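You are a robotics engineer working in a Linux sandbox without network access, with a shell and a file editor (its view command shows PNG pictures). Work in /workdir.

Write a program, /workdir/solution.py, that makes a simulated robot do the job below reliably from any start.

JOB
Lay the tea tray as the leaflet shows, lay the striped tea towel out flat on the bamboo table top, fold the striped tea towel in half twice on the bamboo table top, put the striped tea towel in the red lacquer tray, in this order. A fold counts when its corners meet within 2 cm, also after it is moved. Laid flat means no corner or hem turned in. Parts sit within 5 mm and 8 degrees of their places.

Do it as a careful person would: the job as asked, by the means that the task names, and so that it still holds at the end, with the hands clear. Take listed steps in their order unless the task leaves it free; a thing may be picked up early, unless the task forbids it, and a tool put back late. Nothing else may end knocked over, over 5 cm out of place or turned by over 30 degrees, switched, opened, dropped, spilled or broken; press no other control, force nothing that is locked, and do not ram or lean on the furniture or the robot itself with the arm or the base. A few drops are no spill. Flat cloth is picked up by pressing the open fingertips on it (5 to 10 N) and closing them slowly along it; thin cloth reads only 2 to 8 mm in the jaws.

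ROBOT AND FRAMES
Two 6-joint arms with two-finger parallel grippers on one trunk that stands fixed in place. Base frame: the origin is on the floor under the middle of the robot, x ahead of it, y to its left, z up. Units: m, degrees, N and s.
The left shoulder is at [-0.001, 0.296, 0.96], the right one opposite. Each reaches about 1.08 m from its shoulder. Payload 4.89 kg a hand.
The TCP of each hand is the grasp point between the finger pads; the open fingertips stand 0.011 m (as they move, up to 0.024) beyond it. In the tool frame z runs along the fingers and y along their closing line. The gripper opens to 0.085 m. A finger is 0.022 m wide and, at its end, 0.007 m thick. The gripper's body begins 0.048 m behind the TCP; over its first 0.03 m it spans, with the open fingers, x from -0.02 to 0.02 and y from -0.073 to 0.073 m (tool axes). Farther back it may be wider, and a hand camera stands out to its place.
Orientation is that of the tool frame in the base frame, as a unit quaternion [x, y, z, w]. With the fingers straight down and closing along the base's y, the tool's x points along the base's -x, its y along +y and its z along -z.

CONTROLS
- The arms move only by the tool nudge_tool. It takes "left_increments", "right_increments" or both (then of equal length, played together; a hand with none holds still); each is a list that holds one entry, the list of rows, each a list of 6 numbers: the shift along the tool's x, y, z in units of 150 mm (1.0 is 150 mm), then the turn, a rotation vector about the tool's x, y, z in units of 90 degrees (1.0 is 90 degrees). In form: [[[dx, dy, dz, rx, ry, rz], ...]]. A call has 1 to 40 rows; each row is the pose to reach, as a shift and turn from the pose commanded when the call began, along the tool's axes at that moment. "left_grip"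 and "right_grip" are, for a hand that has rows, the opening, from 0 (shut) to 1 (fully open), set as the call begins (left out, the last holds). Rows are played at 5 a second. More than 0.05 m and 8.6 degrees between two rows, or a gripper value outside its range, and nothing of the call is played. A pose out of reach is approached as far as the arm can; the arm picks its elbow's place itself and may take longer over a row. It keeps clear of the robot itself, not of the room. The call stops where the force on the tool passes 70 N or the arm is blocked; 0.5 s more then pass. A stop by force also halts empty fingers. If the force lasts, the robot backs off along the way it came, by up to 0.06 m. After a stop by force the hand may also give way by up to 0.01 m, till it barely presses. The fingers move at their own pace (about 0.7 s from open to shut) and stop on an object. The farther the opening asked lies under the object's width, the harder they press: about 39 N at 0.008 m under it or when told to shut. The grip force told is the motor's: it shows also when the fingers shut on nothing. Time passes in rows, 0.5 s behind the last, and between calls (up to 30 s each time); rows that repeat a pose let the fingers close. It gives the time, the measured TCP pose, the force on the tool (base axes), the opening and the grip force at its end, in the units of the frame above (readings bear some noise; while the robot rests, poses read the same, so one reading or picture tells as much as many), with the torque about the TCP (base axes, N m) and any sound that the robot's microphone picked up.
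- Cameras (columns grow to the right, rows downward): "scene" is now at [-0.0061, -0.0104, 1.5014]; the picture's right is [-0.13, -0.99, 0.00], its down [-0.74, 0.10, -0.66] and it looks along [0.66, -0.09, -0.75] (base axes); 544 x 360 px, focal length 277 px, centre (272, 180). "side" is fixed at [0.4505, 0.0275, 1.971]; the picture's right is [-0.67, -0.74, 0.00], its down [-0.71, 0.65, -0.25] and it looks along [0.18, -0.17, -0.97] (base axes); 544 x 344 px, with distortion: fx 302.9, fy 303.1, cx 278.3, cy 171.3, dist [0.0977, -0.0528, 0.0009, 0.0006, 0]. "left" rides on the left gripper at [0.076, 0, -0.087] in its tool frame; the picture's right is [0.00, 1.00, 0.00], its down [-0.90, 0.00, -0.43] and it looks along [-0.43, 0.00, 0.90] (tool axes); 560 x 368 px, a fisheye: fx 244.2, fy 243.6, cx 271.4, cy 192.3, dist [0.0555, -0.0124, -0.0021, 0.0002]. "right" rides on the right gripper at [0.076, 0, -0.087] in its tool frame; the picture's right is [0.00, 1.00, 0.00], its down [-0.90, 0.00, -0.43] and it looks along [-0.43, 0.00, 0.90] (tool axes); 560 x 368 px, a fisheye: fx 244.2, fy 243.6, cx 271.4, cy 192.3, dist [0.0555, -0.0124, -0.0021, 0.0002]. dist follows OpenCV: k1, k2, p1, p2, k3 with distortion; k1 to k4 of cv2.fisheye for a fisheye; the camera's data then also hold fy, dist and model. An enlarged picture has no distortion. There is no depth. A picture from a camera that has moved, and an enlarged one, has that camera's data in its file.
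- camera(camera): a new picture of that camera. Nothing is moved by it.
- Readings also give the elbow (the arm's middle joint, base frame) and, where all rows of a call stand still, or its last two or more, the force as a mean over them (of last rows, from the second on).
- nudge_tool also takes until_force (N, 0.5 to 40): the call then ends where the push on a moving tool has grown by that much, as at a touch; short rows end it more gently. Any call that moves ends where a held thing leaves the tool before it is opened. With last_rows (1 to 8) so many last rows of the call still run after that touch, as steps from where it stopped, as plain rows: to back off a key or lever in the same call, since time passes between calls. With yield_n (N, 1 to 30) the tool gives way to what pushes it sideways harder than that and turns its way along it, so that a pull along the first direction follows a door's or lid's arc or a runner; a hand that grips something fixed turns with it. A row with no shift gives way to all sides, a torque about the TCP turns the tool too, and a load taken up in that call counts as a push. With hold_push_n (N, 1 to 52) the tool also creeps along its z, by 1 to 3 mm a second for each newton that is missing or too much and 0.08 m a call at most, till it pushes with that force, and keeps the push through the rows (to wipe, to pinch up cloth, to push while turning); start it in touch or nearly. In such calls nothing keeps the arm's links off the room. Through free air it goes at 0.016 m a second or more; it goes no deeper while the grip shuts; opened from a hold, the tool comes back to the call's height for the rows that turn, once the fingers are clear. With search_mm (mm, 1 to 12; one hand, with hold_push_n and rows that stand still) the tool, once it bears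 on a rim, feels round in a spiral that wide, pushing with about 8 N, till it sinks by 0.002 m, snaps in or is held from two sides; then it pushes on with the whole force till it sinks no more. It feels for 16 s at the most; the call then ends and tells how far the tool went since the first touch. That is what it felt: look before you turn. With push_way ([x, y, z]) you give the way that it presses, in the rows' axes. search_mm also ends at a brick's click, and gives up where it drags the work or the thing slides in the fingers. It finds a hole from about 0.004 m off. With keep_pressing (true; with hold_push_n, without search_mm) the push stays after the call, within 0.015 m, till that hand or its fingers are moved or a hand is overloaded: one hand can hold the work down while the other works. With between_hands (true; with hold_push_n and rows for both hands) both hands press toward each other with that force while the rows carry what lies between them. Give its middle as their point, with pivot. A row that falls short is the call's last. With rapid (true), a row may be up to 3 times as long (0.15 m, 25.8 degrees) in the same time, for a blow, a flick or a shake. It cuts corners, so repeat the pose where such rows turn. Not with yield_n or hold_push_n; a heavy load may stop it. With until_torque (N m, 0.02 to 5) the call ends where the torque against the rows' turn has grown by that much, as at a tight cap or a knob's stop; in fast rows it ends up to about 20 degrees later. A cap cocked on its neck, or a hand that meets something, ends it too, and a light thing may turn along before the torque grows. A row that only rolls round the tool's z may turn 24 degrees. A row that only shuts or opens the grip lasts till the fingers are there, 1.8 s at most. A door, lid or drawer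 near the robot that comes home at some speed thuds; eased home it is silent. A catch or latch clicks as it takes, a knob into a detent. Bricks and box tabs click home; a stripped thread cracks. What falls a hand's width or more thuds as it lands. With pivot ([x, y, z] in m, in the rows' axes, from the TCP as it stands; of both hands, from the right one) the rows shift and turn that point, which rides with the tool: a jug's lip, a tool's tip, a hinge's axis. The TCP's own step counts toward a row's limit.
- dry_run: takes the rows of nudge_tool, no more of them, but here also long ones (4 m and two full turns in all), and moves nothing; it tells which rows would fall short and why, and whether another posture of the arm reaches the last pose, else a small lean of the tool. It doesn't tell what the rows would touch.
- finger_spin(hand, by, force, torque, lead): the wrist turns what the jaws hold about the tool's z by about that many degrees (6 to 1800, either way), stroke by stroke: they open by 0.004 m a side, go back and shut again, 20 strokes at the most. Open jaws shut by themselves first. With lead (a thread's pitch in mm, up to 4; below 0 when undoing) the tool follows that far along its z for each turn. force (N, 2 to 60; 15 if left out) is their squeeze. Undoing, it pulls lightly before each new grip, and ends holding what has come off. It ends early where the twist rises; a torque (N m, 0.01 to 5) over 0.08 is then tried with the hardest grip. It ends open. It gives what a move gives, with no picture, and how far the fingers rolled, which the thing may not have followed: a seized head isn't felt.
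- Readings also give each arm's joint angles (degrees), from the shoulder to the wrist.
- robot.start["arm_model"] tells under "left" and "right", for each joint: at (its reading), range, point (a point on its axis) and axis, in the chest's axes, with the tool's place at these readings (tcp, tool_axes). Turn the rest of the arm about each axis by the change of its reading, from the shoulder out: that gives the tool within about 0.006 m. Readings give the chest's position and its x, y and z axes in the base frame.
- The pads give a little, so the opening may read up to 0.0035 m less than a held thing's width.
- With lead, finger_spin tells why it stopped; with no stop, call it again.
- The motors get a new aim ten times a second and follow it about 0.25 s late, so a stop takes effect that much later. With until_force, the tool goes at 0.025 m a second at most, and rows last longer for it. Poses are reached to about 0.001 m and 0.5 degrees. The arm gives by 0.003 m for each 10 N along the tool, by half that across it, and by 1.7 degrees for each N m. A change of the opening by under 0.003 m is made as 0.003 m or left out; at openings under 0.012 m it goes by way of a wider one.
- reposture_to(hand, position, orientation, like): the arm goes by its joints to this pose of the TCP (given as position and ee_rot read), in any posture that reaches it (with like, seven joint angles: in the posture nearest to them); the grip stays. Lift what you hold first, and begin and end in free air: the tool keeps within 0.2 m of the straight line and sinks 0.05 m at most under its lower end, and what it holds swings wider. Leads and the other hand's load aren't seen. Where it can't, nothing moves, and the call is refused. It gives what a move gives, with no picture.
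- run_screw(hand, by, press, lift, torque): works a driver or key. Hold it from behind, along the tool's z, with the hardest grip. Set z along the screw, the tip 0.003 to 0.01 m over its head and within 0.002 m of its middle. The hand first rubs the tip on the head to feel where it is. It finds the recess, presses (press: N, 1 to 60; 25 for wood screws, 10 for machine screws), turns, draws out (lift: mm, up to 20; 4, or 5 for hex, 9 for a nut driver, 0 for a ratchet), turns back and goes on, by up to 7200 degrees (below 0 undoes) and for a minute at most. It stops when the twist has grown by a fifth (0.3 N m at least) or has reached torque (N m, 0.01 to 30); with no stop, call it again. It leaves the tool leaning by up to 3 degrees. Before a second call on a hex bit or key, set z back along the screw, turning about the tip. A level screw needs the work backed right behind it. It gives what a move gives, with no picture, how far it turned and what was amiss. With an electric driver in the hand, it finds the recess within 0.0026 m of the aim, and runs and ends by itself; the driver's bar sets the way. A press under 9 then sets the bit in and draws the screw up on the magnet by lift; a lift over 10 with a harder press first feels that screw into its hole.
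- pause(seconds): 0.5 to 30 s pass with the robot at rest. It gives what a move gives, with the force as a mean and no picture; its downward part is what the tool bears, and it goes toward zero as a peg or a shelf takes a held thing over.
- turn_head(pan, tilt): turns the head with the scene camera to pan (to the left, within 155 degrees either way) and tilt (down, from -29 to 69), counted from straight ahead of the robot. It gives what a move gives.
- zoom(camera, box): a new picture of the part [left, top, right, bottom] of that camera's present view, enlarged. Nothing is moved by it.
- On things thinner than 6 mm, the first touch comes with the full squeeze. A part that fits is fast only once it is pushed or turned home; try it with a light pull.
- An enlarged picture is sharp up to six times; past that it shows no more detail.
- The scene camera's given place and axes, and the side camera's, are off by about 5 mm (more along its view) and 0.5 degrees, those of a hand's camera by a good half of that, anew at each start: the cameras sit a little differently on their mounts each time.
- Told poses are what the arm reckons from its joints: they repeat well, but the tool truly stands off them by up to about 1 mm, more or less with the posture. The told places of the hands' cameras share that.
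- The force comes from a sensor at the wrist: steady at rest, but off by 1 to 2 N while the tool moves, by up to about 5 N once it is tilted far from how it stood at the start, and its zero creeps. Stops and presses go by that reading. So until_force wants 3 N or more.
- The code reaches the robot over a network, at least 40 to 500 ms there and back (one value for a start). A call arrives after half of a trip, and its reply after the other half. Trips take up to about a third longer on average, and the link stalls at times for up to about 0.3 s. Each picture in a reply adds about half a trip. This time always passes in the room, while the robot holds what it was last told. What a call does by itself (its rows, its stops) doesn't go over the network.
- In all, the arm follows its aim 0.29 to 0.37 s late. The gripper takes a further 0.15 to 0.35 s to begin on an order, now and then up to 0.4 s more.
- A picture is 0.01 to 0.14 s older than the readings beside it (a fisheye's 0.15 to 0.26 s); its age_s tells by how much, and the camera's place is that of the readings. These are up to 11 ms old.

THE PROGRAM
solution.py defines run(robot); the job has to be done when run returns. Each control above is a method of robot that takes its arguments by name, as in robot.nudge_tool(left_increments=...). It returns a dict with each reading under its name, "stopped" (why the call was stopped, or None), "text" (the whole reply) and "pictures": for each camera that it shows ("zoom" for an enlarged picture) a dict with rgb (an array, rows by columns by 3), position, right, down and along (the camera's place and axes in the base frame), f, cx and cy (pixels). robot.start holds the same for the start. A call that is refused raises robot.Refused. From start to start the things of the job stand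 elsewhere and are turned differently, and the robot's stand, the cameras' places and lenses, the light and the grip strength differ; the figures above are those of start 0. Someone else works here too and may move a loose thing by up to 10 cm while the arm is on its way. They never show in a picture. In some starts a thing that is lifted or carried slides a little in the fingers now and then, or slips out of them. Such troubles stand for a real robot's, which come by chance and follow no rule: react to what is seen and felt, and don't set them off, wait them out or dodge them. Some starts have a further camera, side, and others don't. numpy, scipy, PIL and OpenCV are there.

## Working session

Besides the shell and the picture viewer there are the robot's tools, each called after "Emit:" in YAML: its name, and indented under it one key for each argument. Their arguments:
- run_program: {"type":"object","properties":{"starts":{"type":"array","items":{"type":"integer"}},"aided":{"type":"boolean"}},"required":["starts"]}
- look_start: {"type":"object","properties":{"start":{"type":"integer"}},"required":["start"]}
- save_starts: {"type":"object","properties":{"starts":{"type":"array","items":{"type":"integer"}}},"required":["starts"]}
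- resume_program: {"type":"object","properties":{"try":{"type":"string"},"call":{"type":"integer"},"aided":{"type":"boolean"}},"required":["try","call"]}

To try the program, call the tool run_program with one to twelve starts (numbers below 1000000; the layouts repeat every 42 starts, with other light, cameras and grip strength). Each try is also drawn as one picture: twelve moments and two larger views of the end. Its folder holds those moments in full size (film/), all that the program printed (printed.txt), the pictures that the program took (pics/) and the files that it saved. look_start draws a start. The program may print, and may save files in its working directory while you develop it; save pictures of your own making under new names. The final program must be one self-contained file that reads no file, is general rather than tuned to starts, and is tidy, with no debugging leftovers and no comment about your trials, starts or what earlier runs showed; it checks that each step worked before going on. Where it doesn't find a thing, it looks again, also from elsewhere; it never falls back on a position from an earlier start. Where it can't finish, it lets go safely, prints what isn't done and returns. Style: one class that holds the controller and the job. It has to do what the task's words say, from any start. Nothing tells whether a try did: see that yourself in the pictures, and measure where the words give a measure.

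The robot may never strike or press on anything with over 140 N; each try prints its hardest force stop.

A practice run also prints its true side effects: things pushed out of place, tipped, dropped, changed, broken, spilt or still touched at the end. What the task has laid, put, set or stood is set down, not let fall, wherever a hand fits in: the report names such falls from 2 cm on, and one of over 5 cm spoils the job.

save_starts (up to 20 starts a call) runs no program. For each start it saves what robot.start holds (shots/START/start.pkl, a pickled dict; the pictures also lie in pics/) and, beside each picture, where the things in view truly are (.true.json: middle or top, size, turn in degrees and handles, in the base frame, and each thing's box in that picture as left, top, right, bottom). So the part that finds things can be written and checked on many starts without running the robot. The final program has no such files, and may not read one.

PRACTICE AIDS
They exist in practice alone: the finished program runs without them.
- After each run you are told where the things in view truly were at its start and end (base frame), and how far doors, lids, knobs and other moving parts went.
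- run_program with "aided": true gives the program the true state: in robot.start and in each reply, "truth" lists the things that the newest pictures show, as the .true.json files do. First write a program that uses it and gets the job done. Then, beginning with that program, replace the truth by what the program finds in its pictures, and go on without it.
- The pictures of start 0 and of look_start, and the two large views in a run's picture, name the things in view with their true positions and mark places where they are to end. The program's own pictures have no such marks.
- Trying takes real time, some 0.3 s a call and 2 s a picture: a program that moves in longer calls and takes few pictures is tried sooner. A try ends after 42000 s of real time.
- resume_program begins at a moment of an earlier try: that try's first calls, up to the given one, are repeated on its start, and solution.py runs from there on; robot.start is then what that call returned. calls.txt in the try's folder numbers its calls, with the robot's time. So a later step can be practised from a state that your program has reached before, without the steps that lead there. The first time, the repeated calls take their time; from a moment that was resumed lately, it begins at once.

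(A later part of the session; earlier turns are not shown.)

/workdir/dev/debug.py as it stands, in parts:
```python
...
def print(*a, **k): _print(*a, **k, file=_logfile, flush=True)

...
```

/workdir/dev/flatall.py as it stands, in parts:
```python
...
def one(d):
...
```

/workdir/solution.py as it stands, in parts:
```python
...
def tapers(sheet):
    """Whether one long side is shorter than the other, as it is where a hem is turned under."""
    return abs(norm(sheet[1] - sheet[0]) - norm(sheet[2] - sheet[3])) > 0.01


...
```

View /workdir/dev/flat097.png

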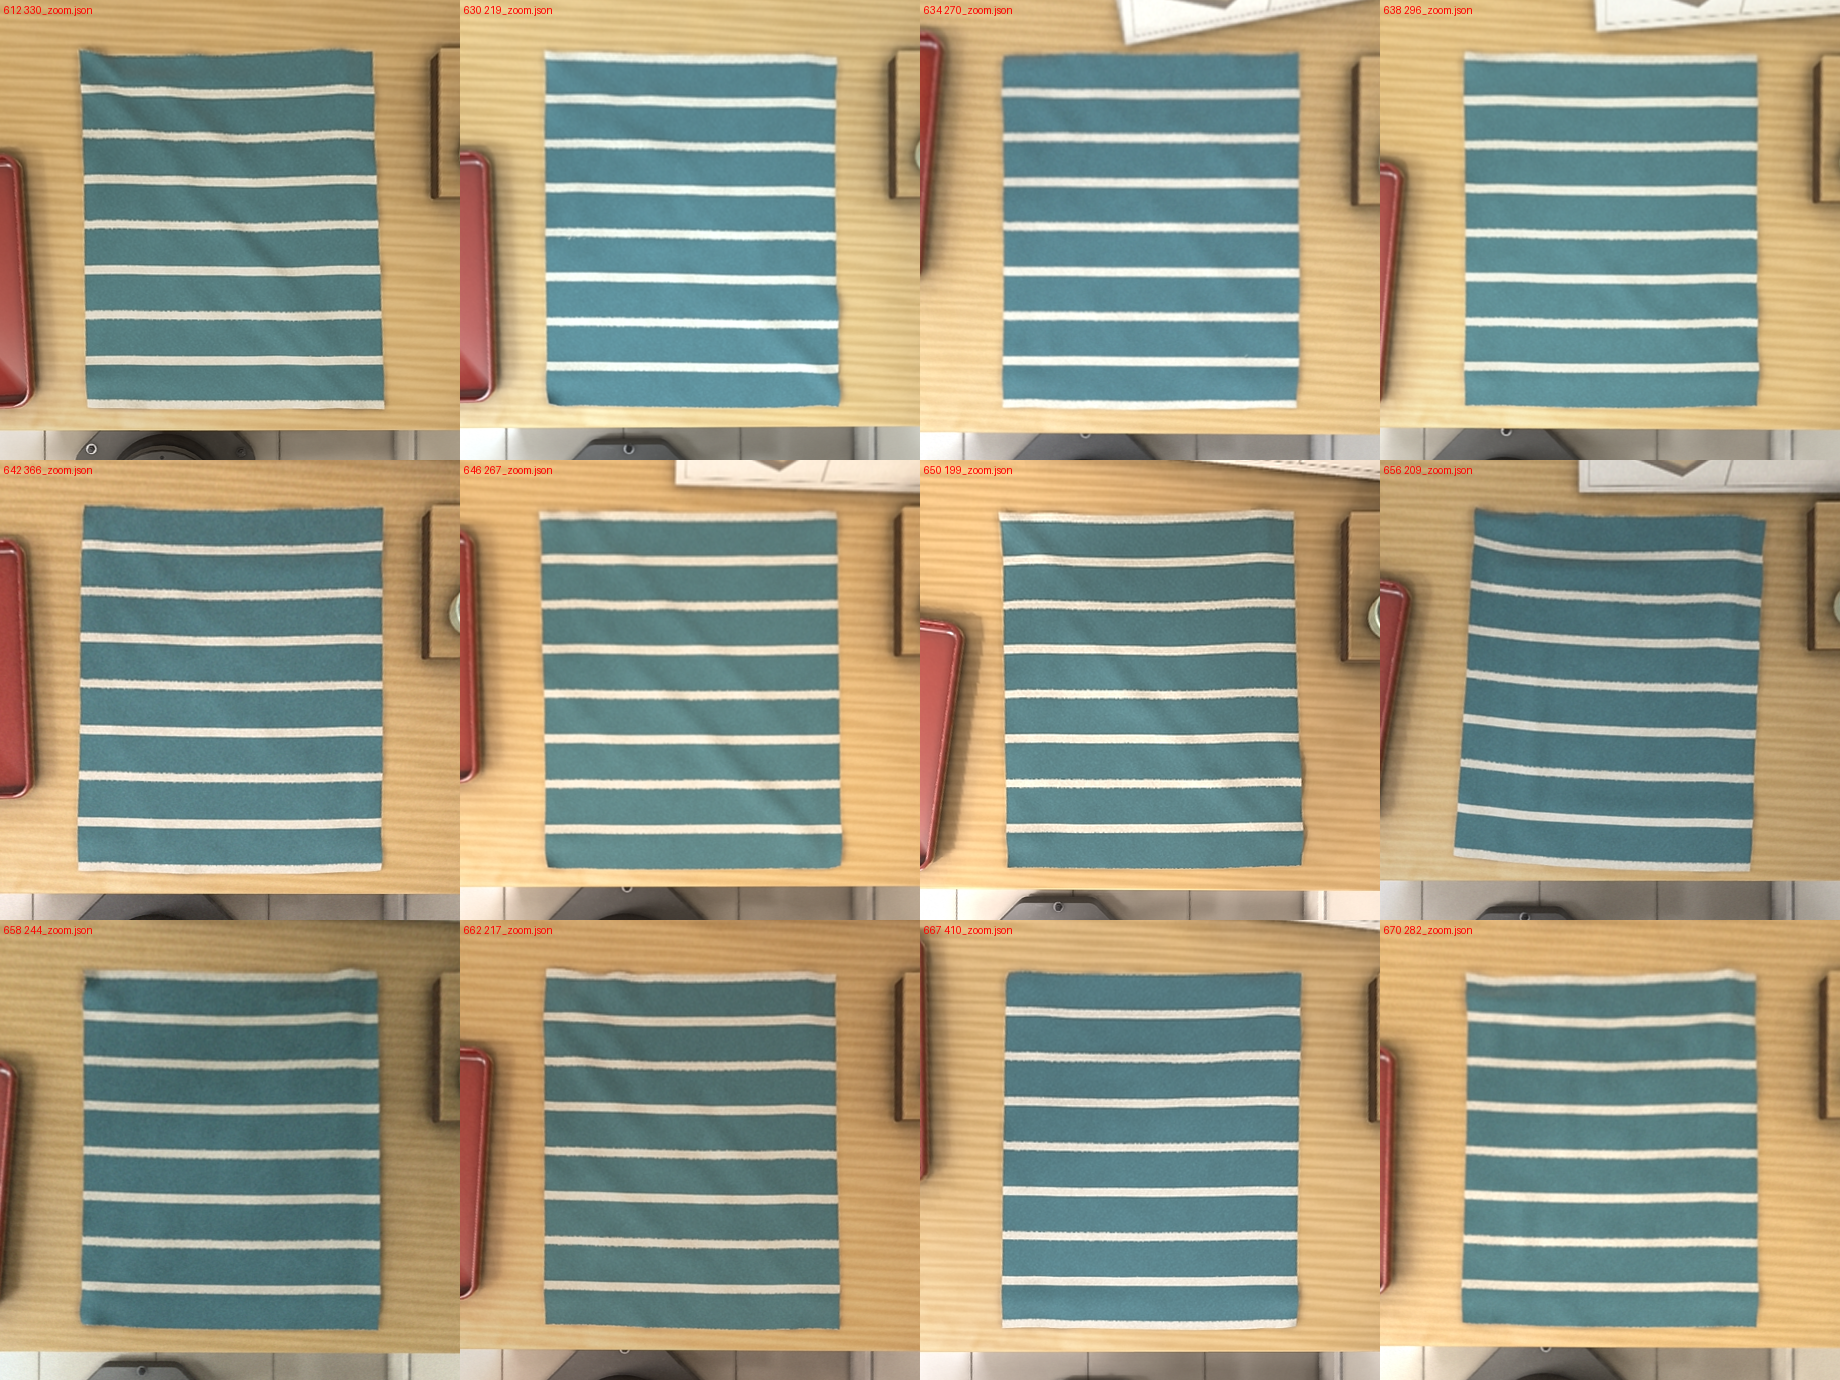

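View /workdir/dev/end097.png

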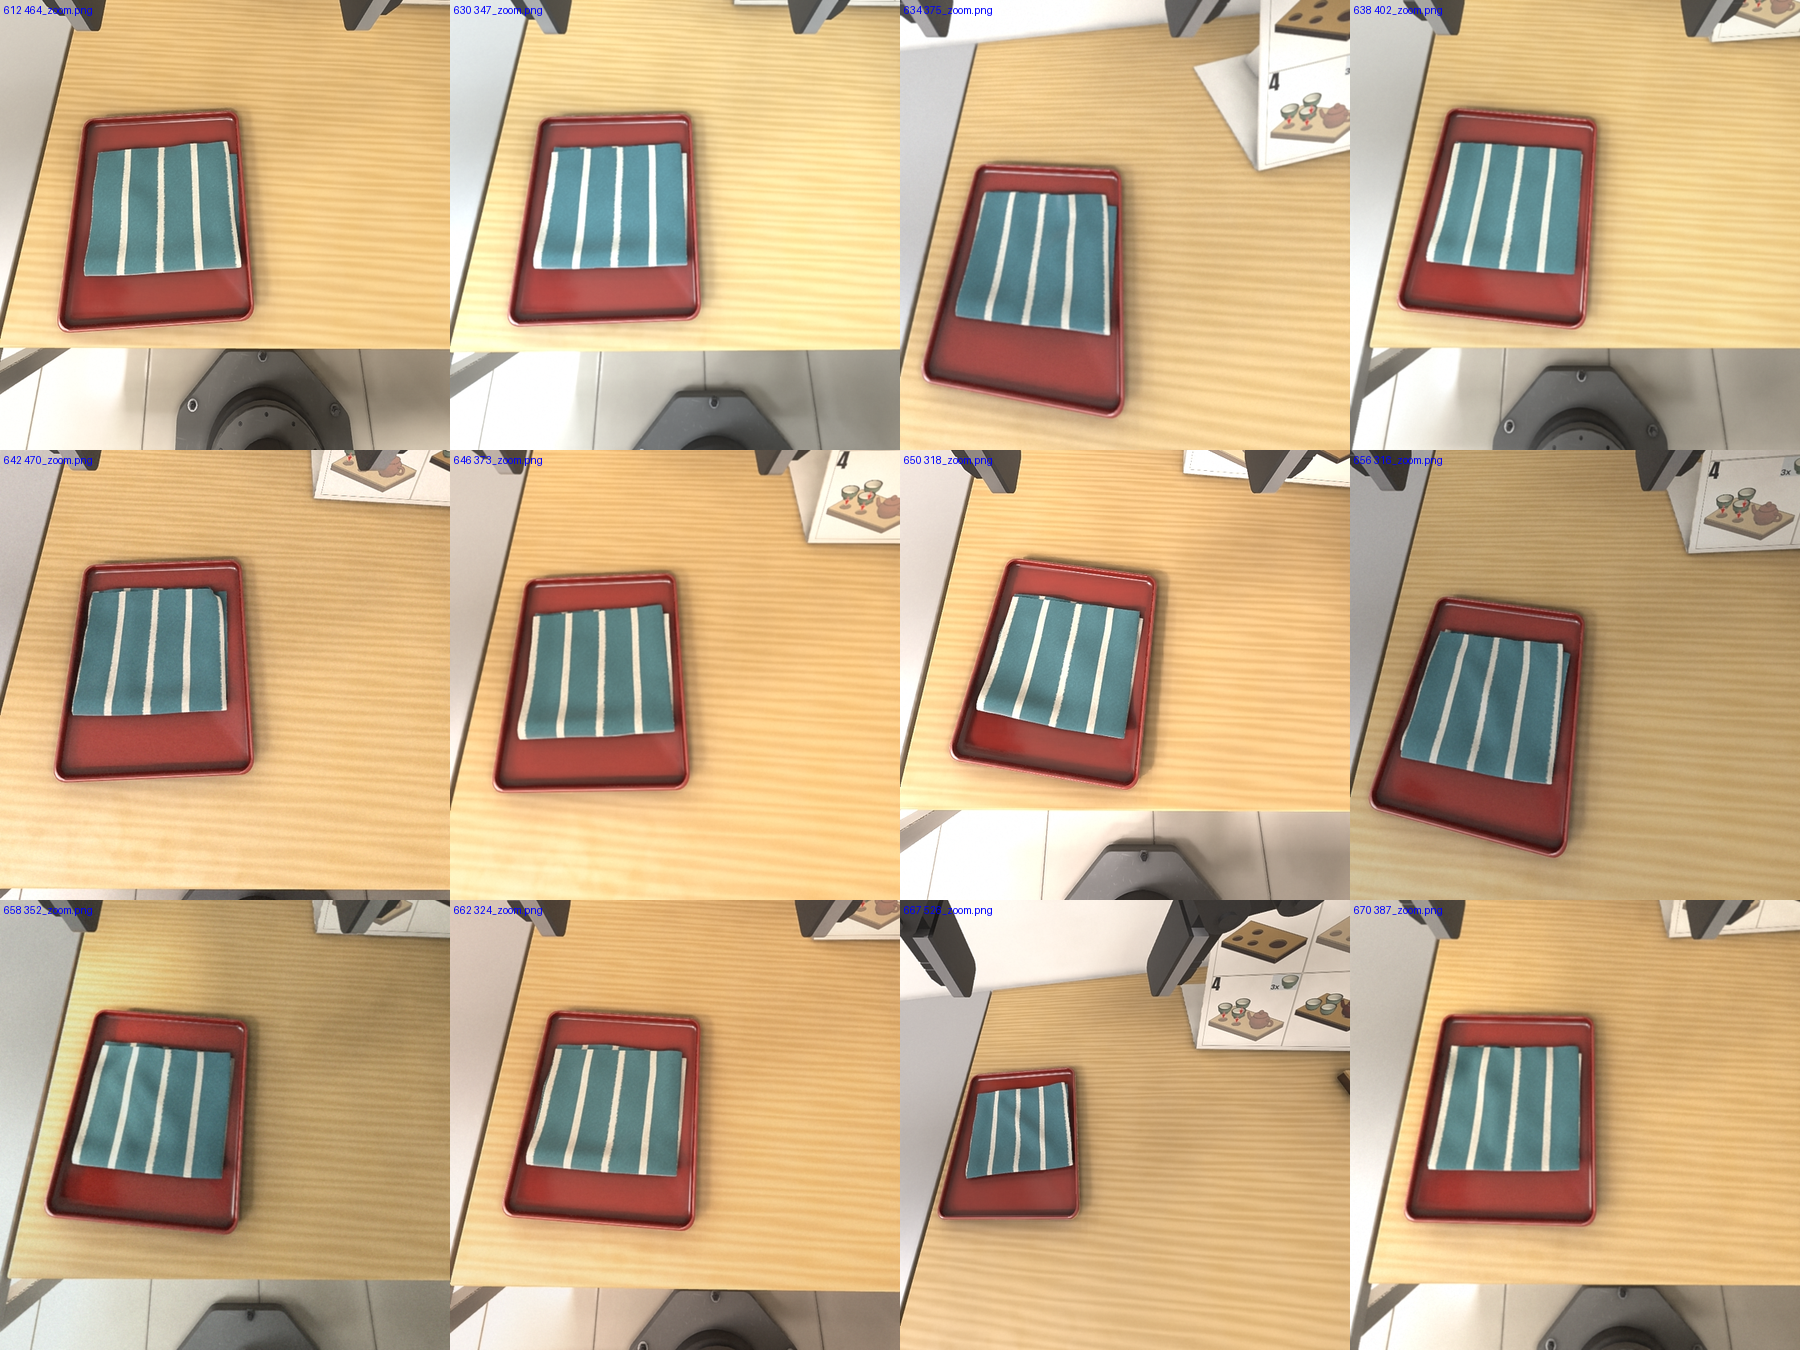

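```bash
cd /workdir && python3 -B - <<'EOF'
import sys, glob, os
sys.path[:0]=['/workdir','/workdir/dev']
import numpy as np, solution as S
from flatall import one
from PIL import Image, ImageDraw
ds=sorted(glob.glob('runs/097_*'))
for d in ds:
    print(d[-3:], [(r['z'].split('/')[-1][:3], bool(S.tapers(r['sheet'])), 'acc' if r['acc'] else '') for r in one(d)], repr(open(d+'/printed.txt').read()))
E=Image.new('RGB',(4*448,3*280))
for i,d in enumerate(ds):
    f=sorted(glob.glob(d+'/film/*'))[-1]
    im=Image.open(f).convert('RGB').resize((448,280)); ImageDraw.Draw(im).text((14,4),d[-3:],fill='red'); E.paste(im,(i%4*448,i//4*280))
E.save('dev/end097_scene.png')
EOF
cmp solution.py runs/097_start670/solution.py && echo "solution.py is the tested file"
```

```text
612 [('330', False, 'acc')] ''
630 [('204', False, ''), ('219', False, 'acc')] ''
634 [('217', False, ''), ('256', False, ''), ('270', False, 'acc')] ''
638 [('296', False, 'acc')] ''
642 [('244', False, ''), ('283', False, 'acc'), ('366', False, 'acc')] 'Taking the towel anew: the fold came out uneven.\n'
646 [('214', False, ''), ('253', False, ''), ('267', False, 'acc')] ''
650 [('185', False, ''), ('199', False, 'acc')] ''
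656 [('209', False, 'acc')] ''
658 [('244', False, 'acc')] ''
662 [('202', False, ''), ('217', False, 'acc')] ''
667 [('215', False, ''), ('254', False, ''), ('277', False, ''), ('329', False, ''), ('351', False, ''), ('388', False, ''), ('410', False, 'acc')] ''
670 [] ''
solution.py is the tested file
```

View /workdir/runs/097_start670/film.png

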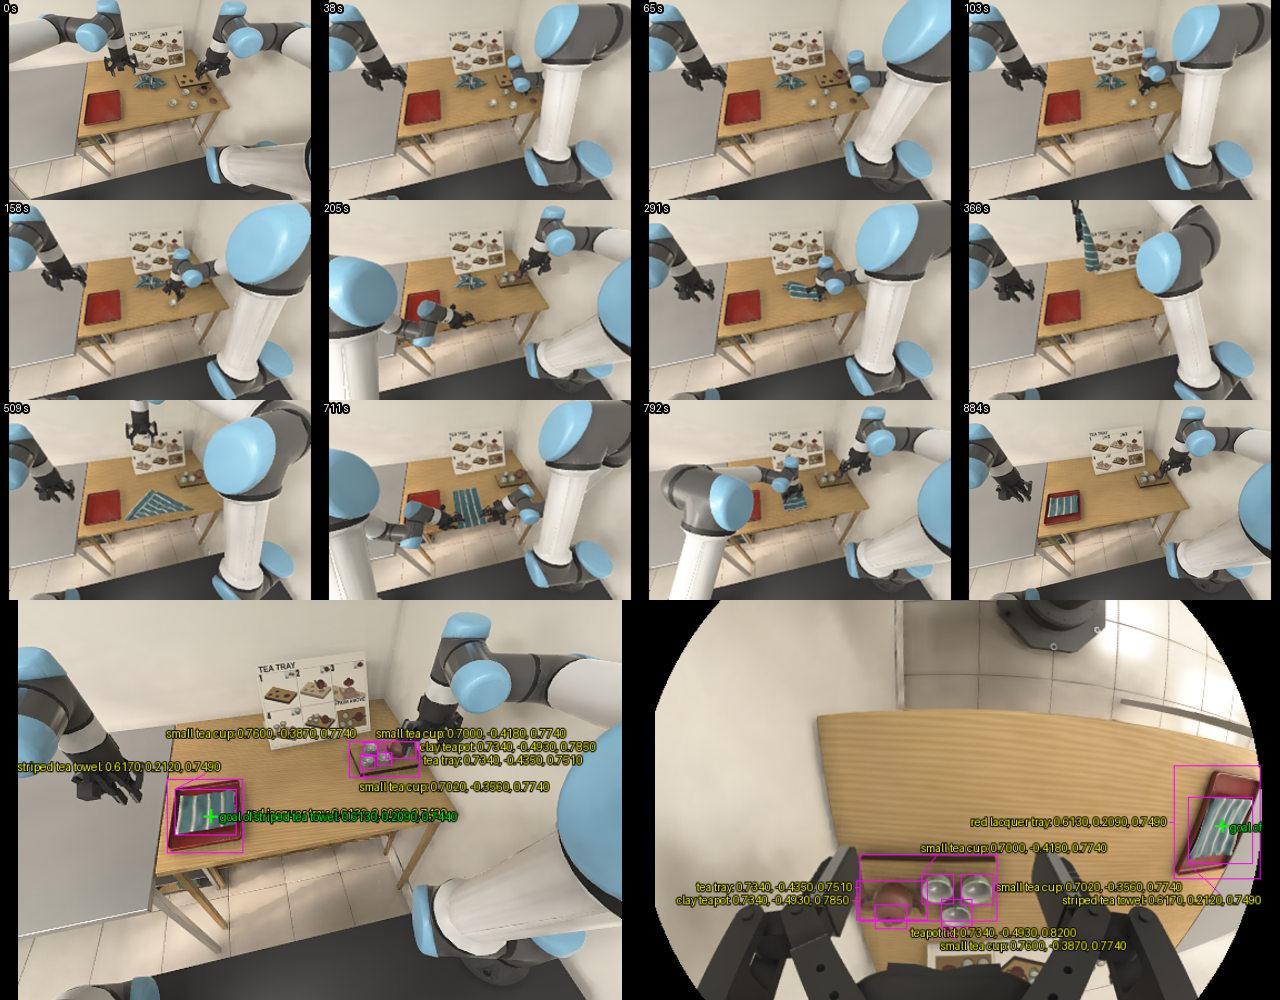

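View /workdir/dev/end097_scene.png

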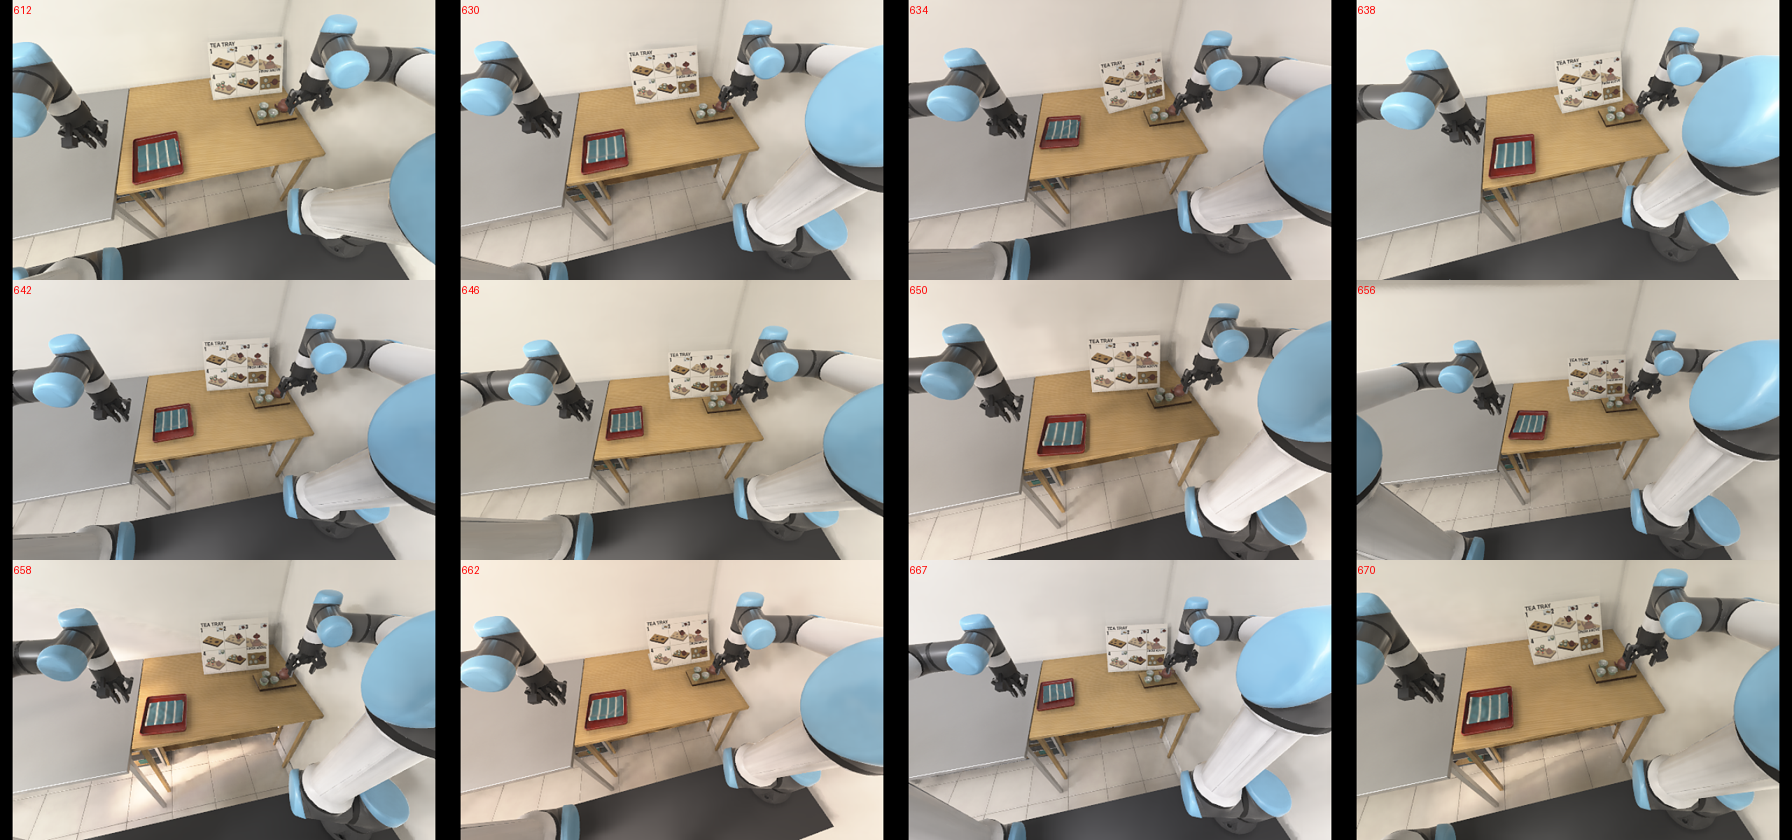

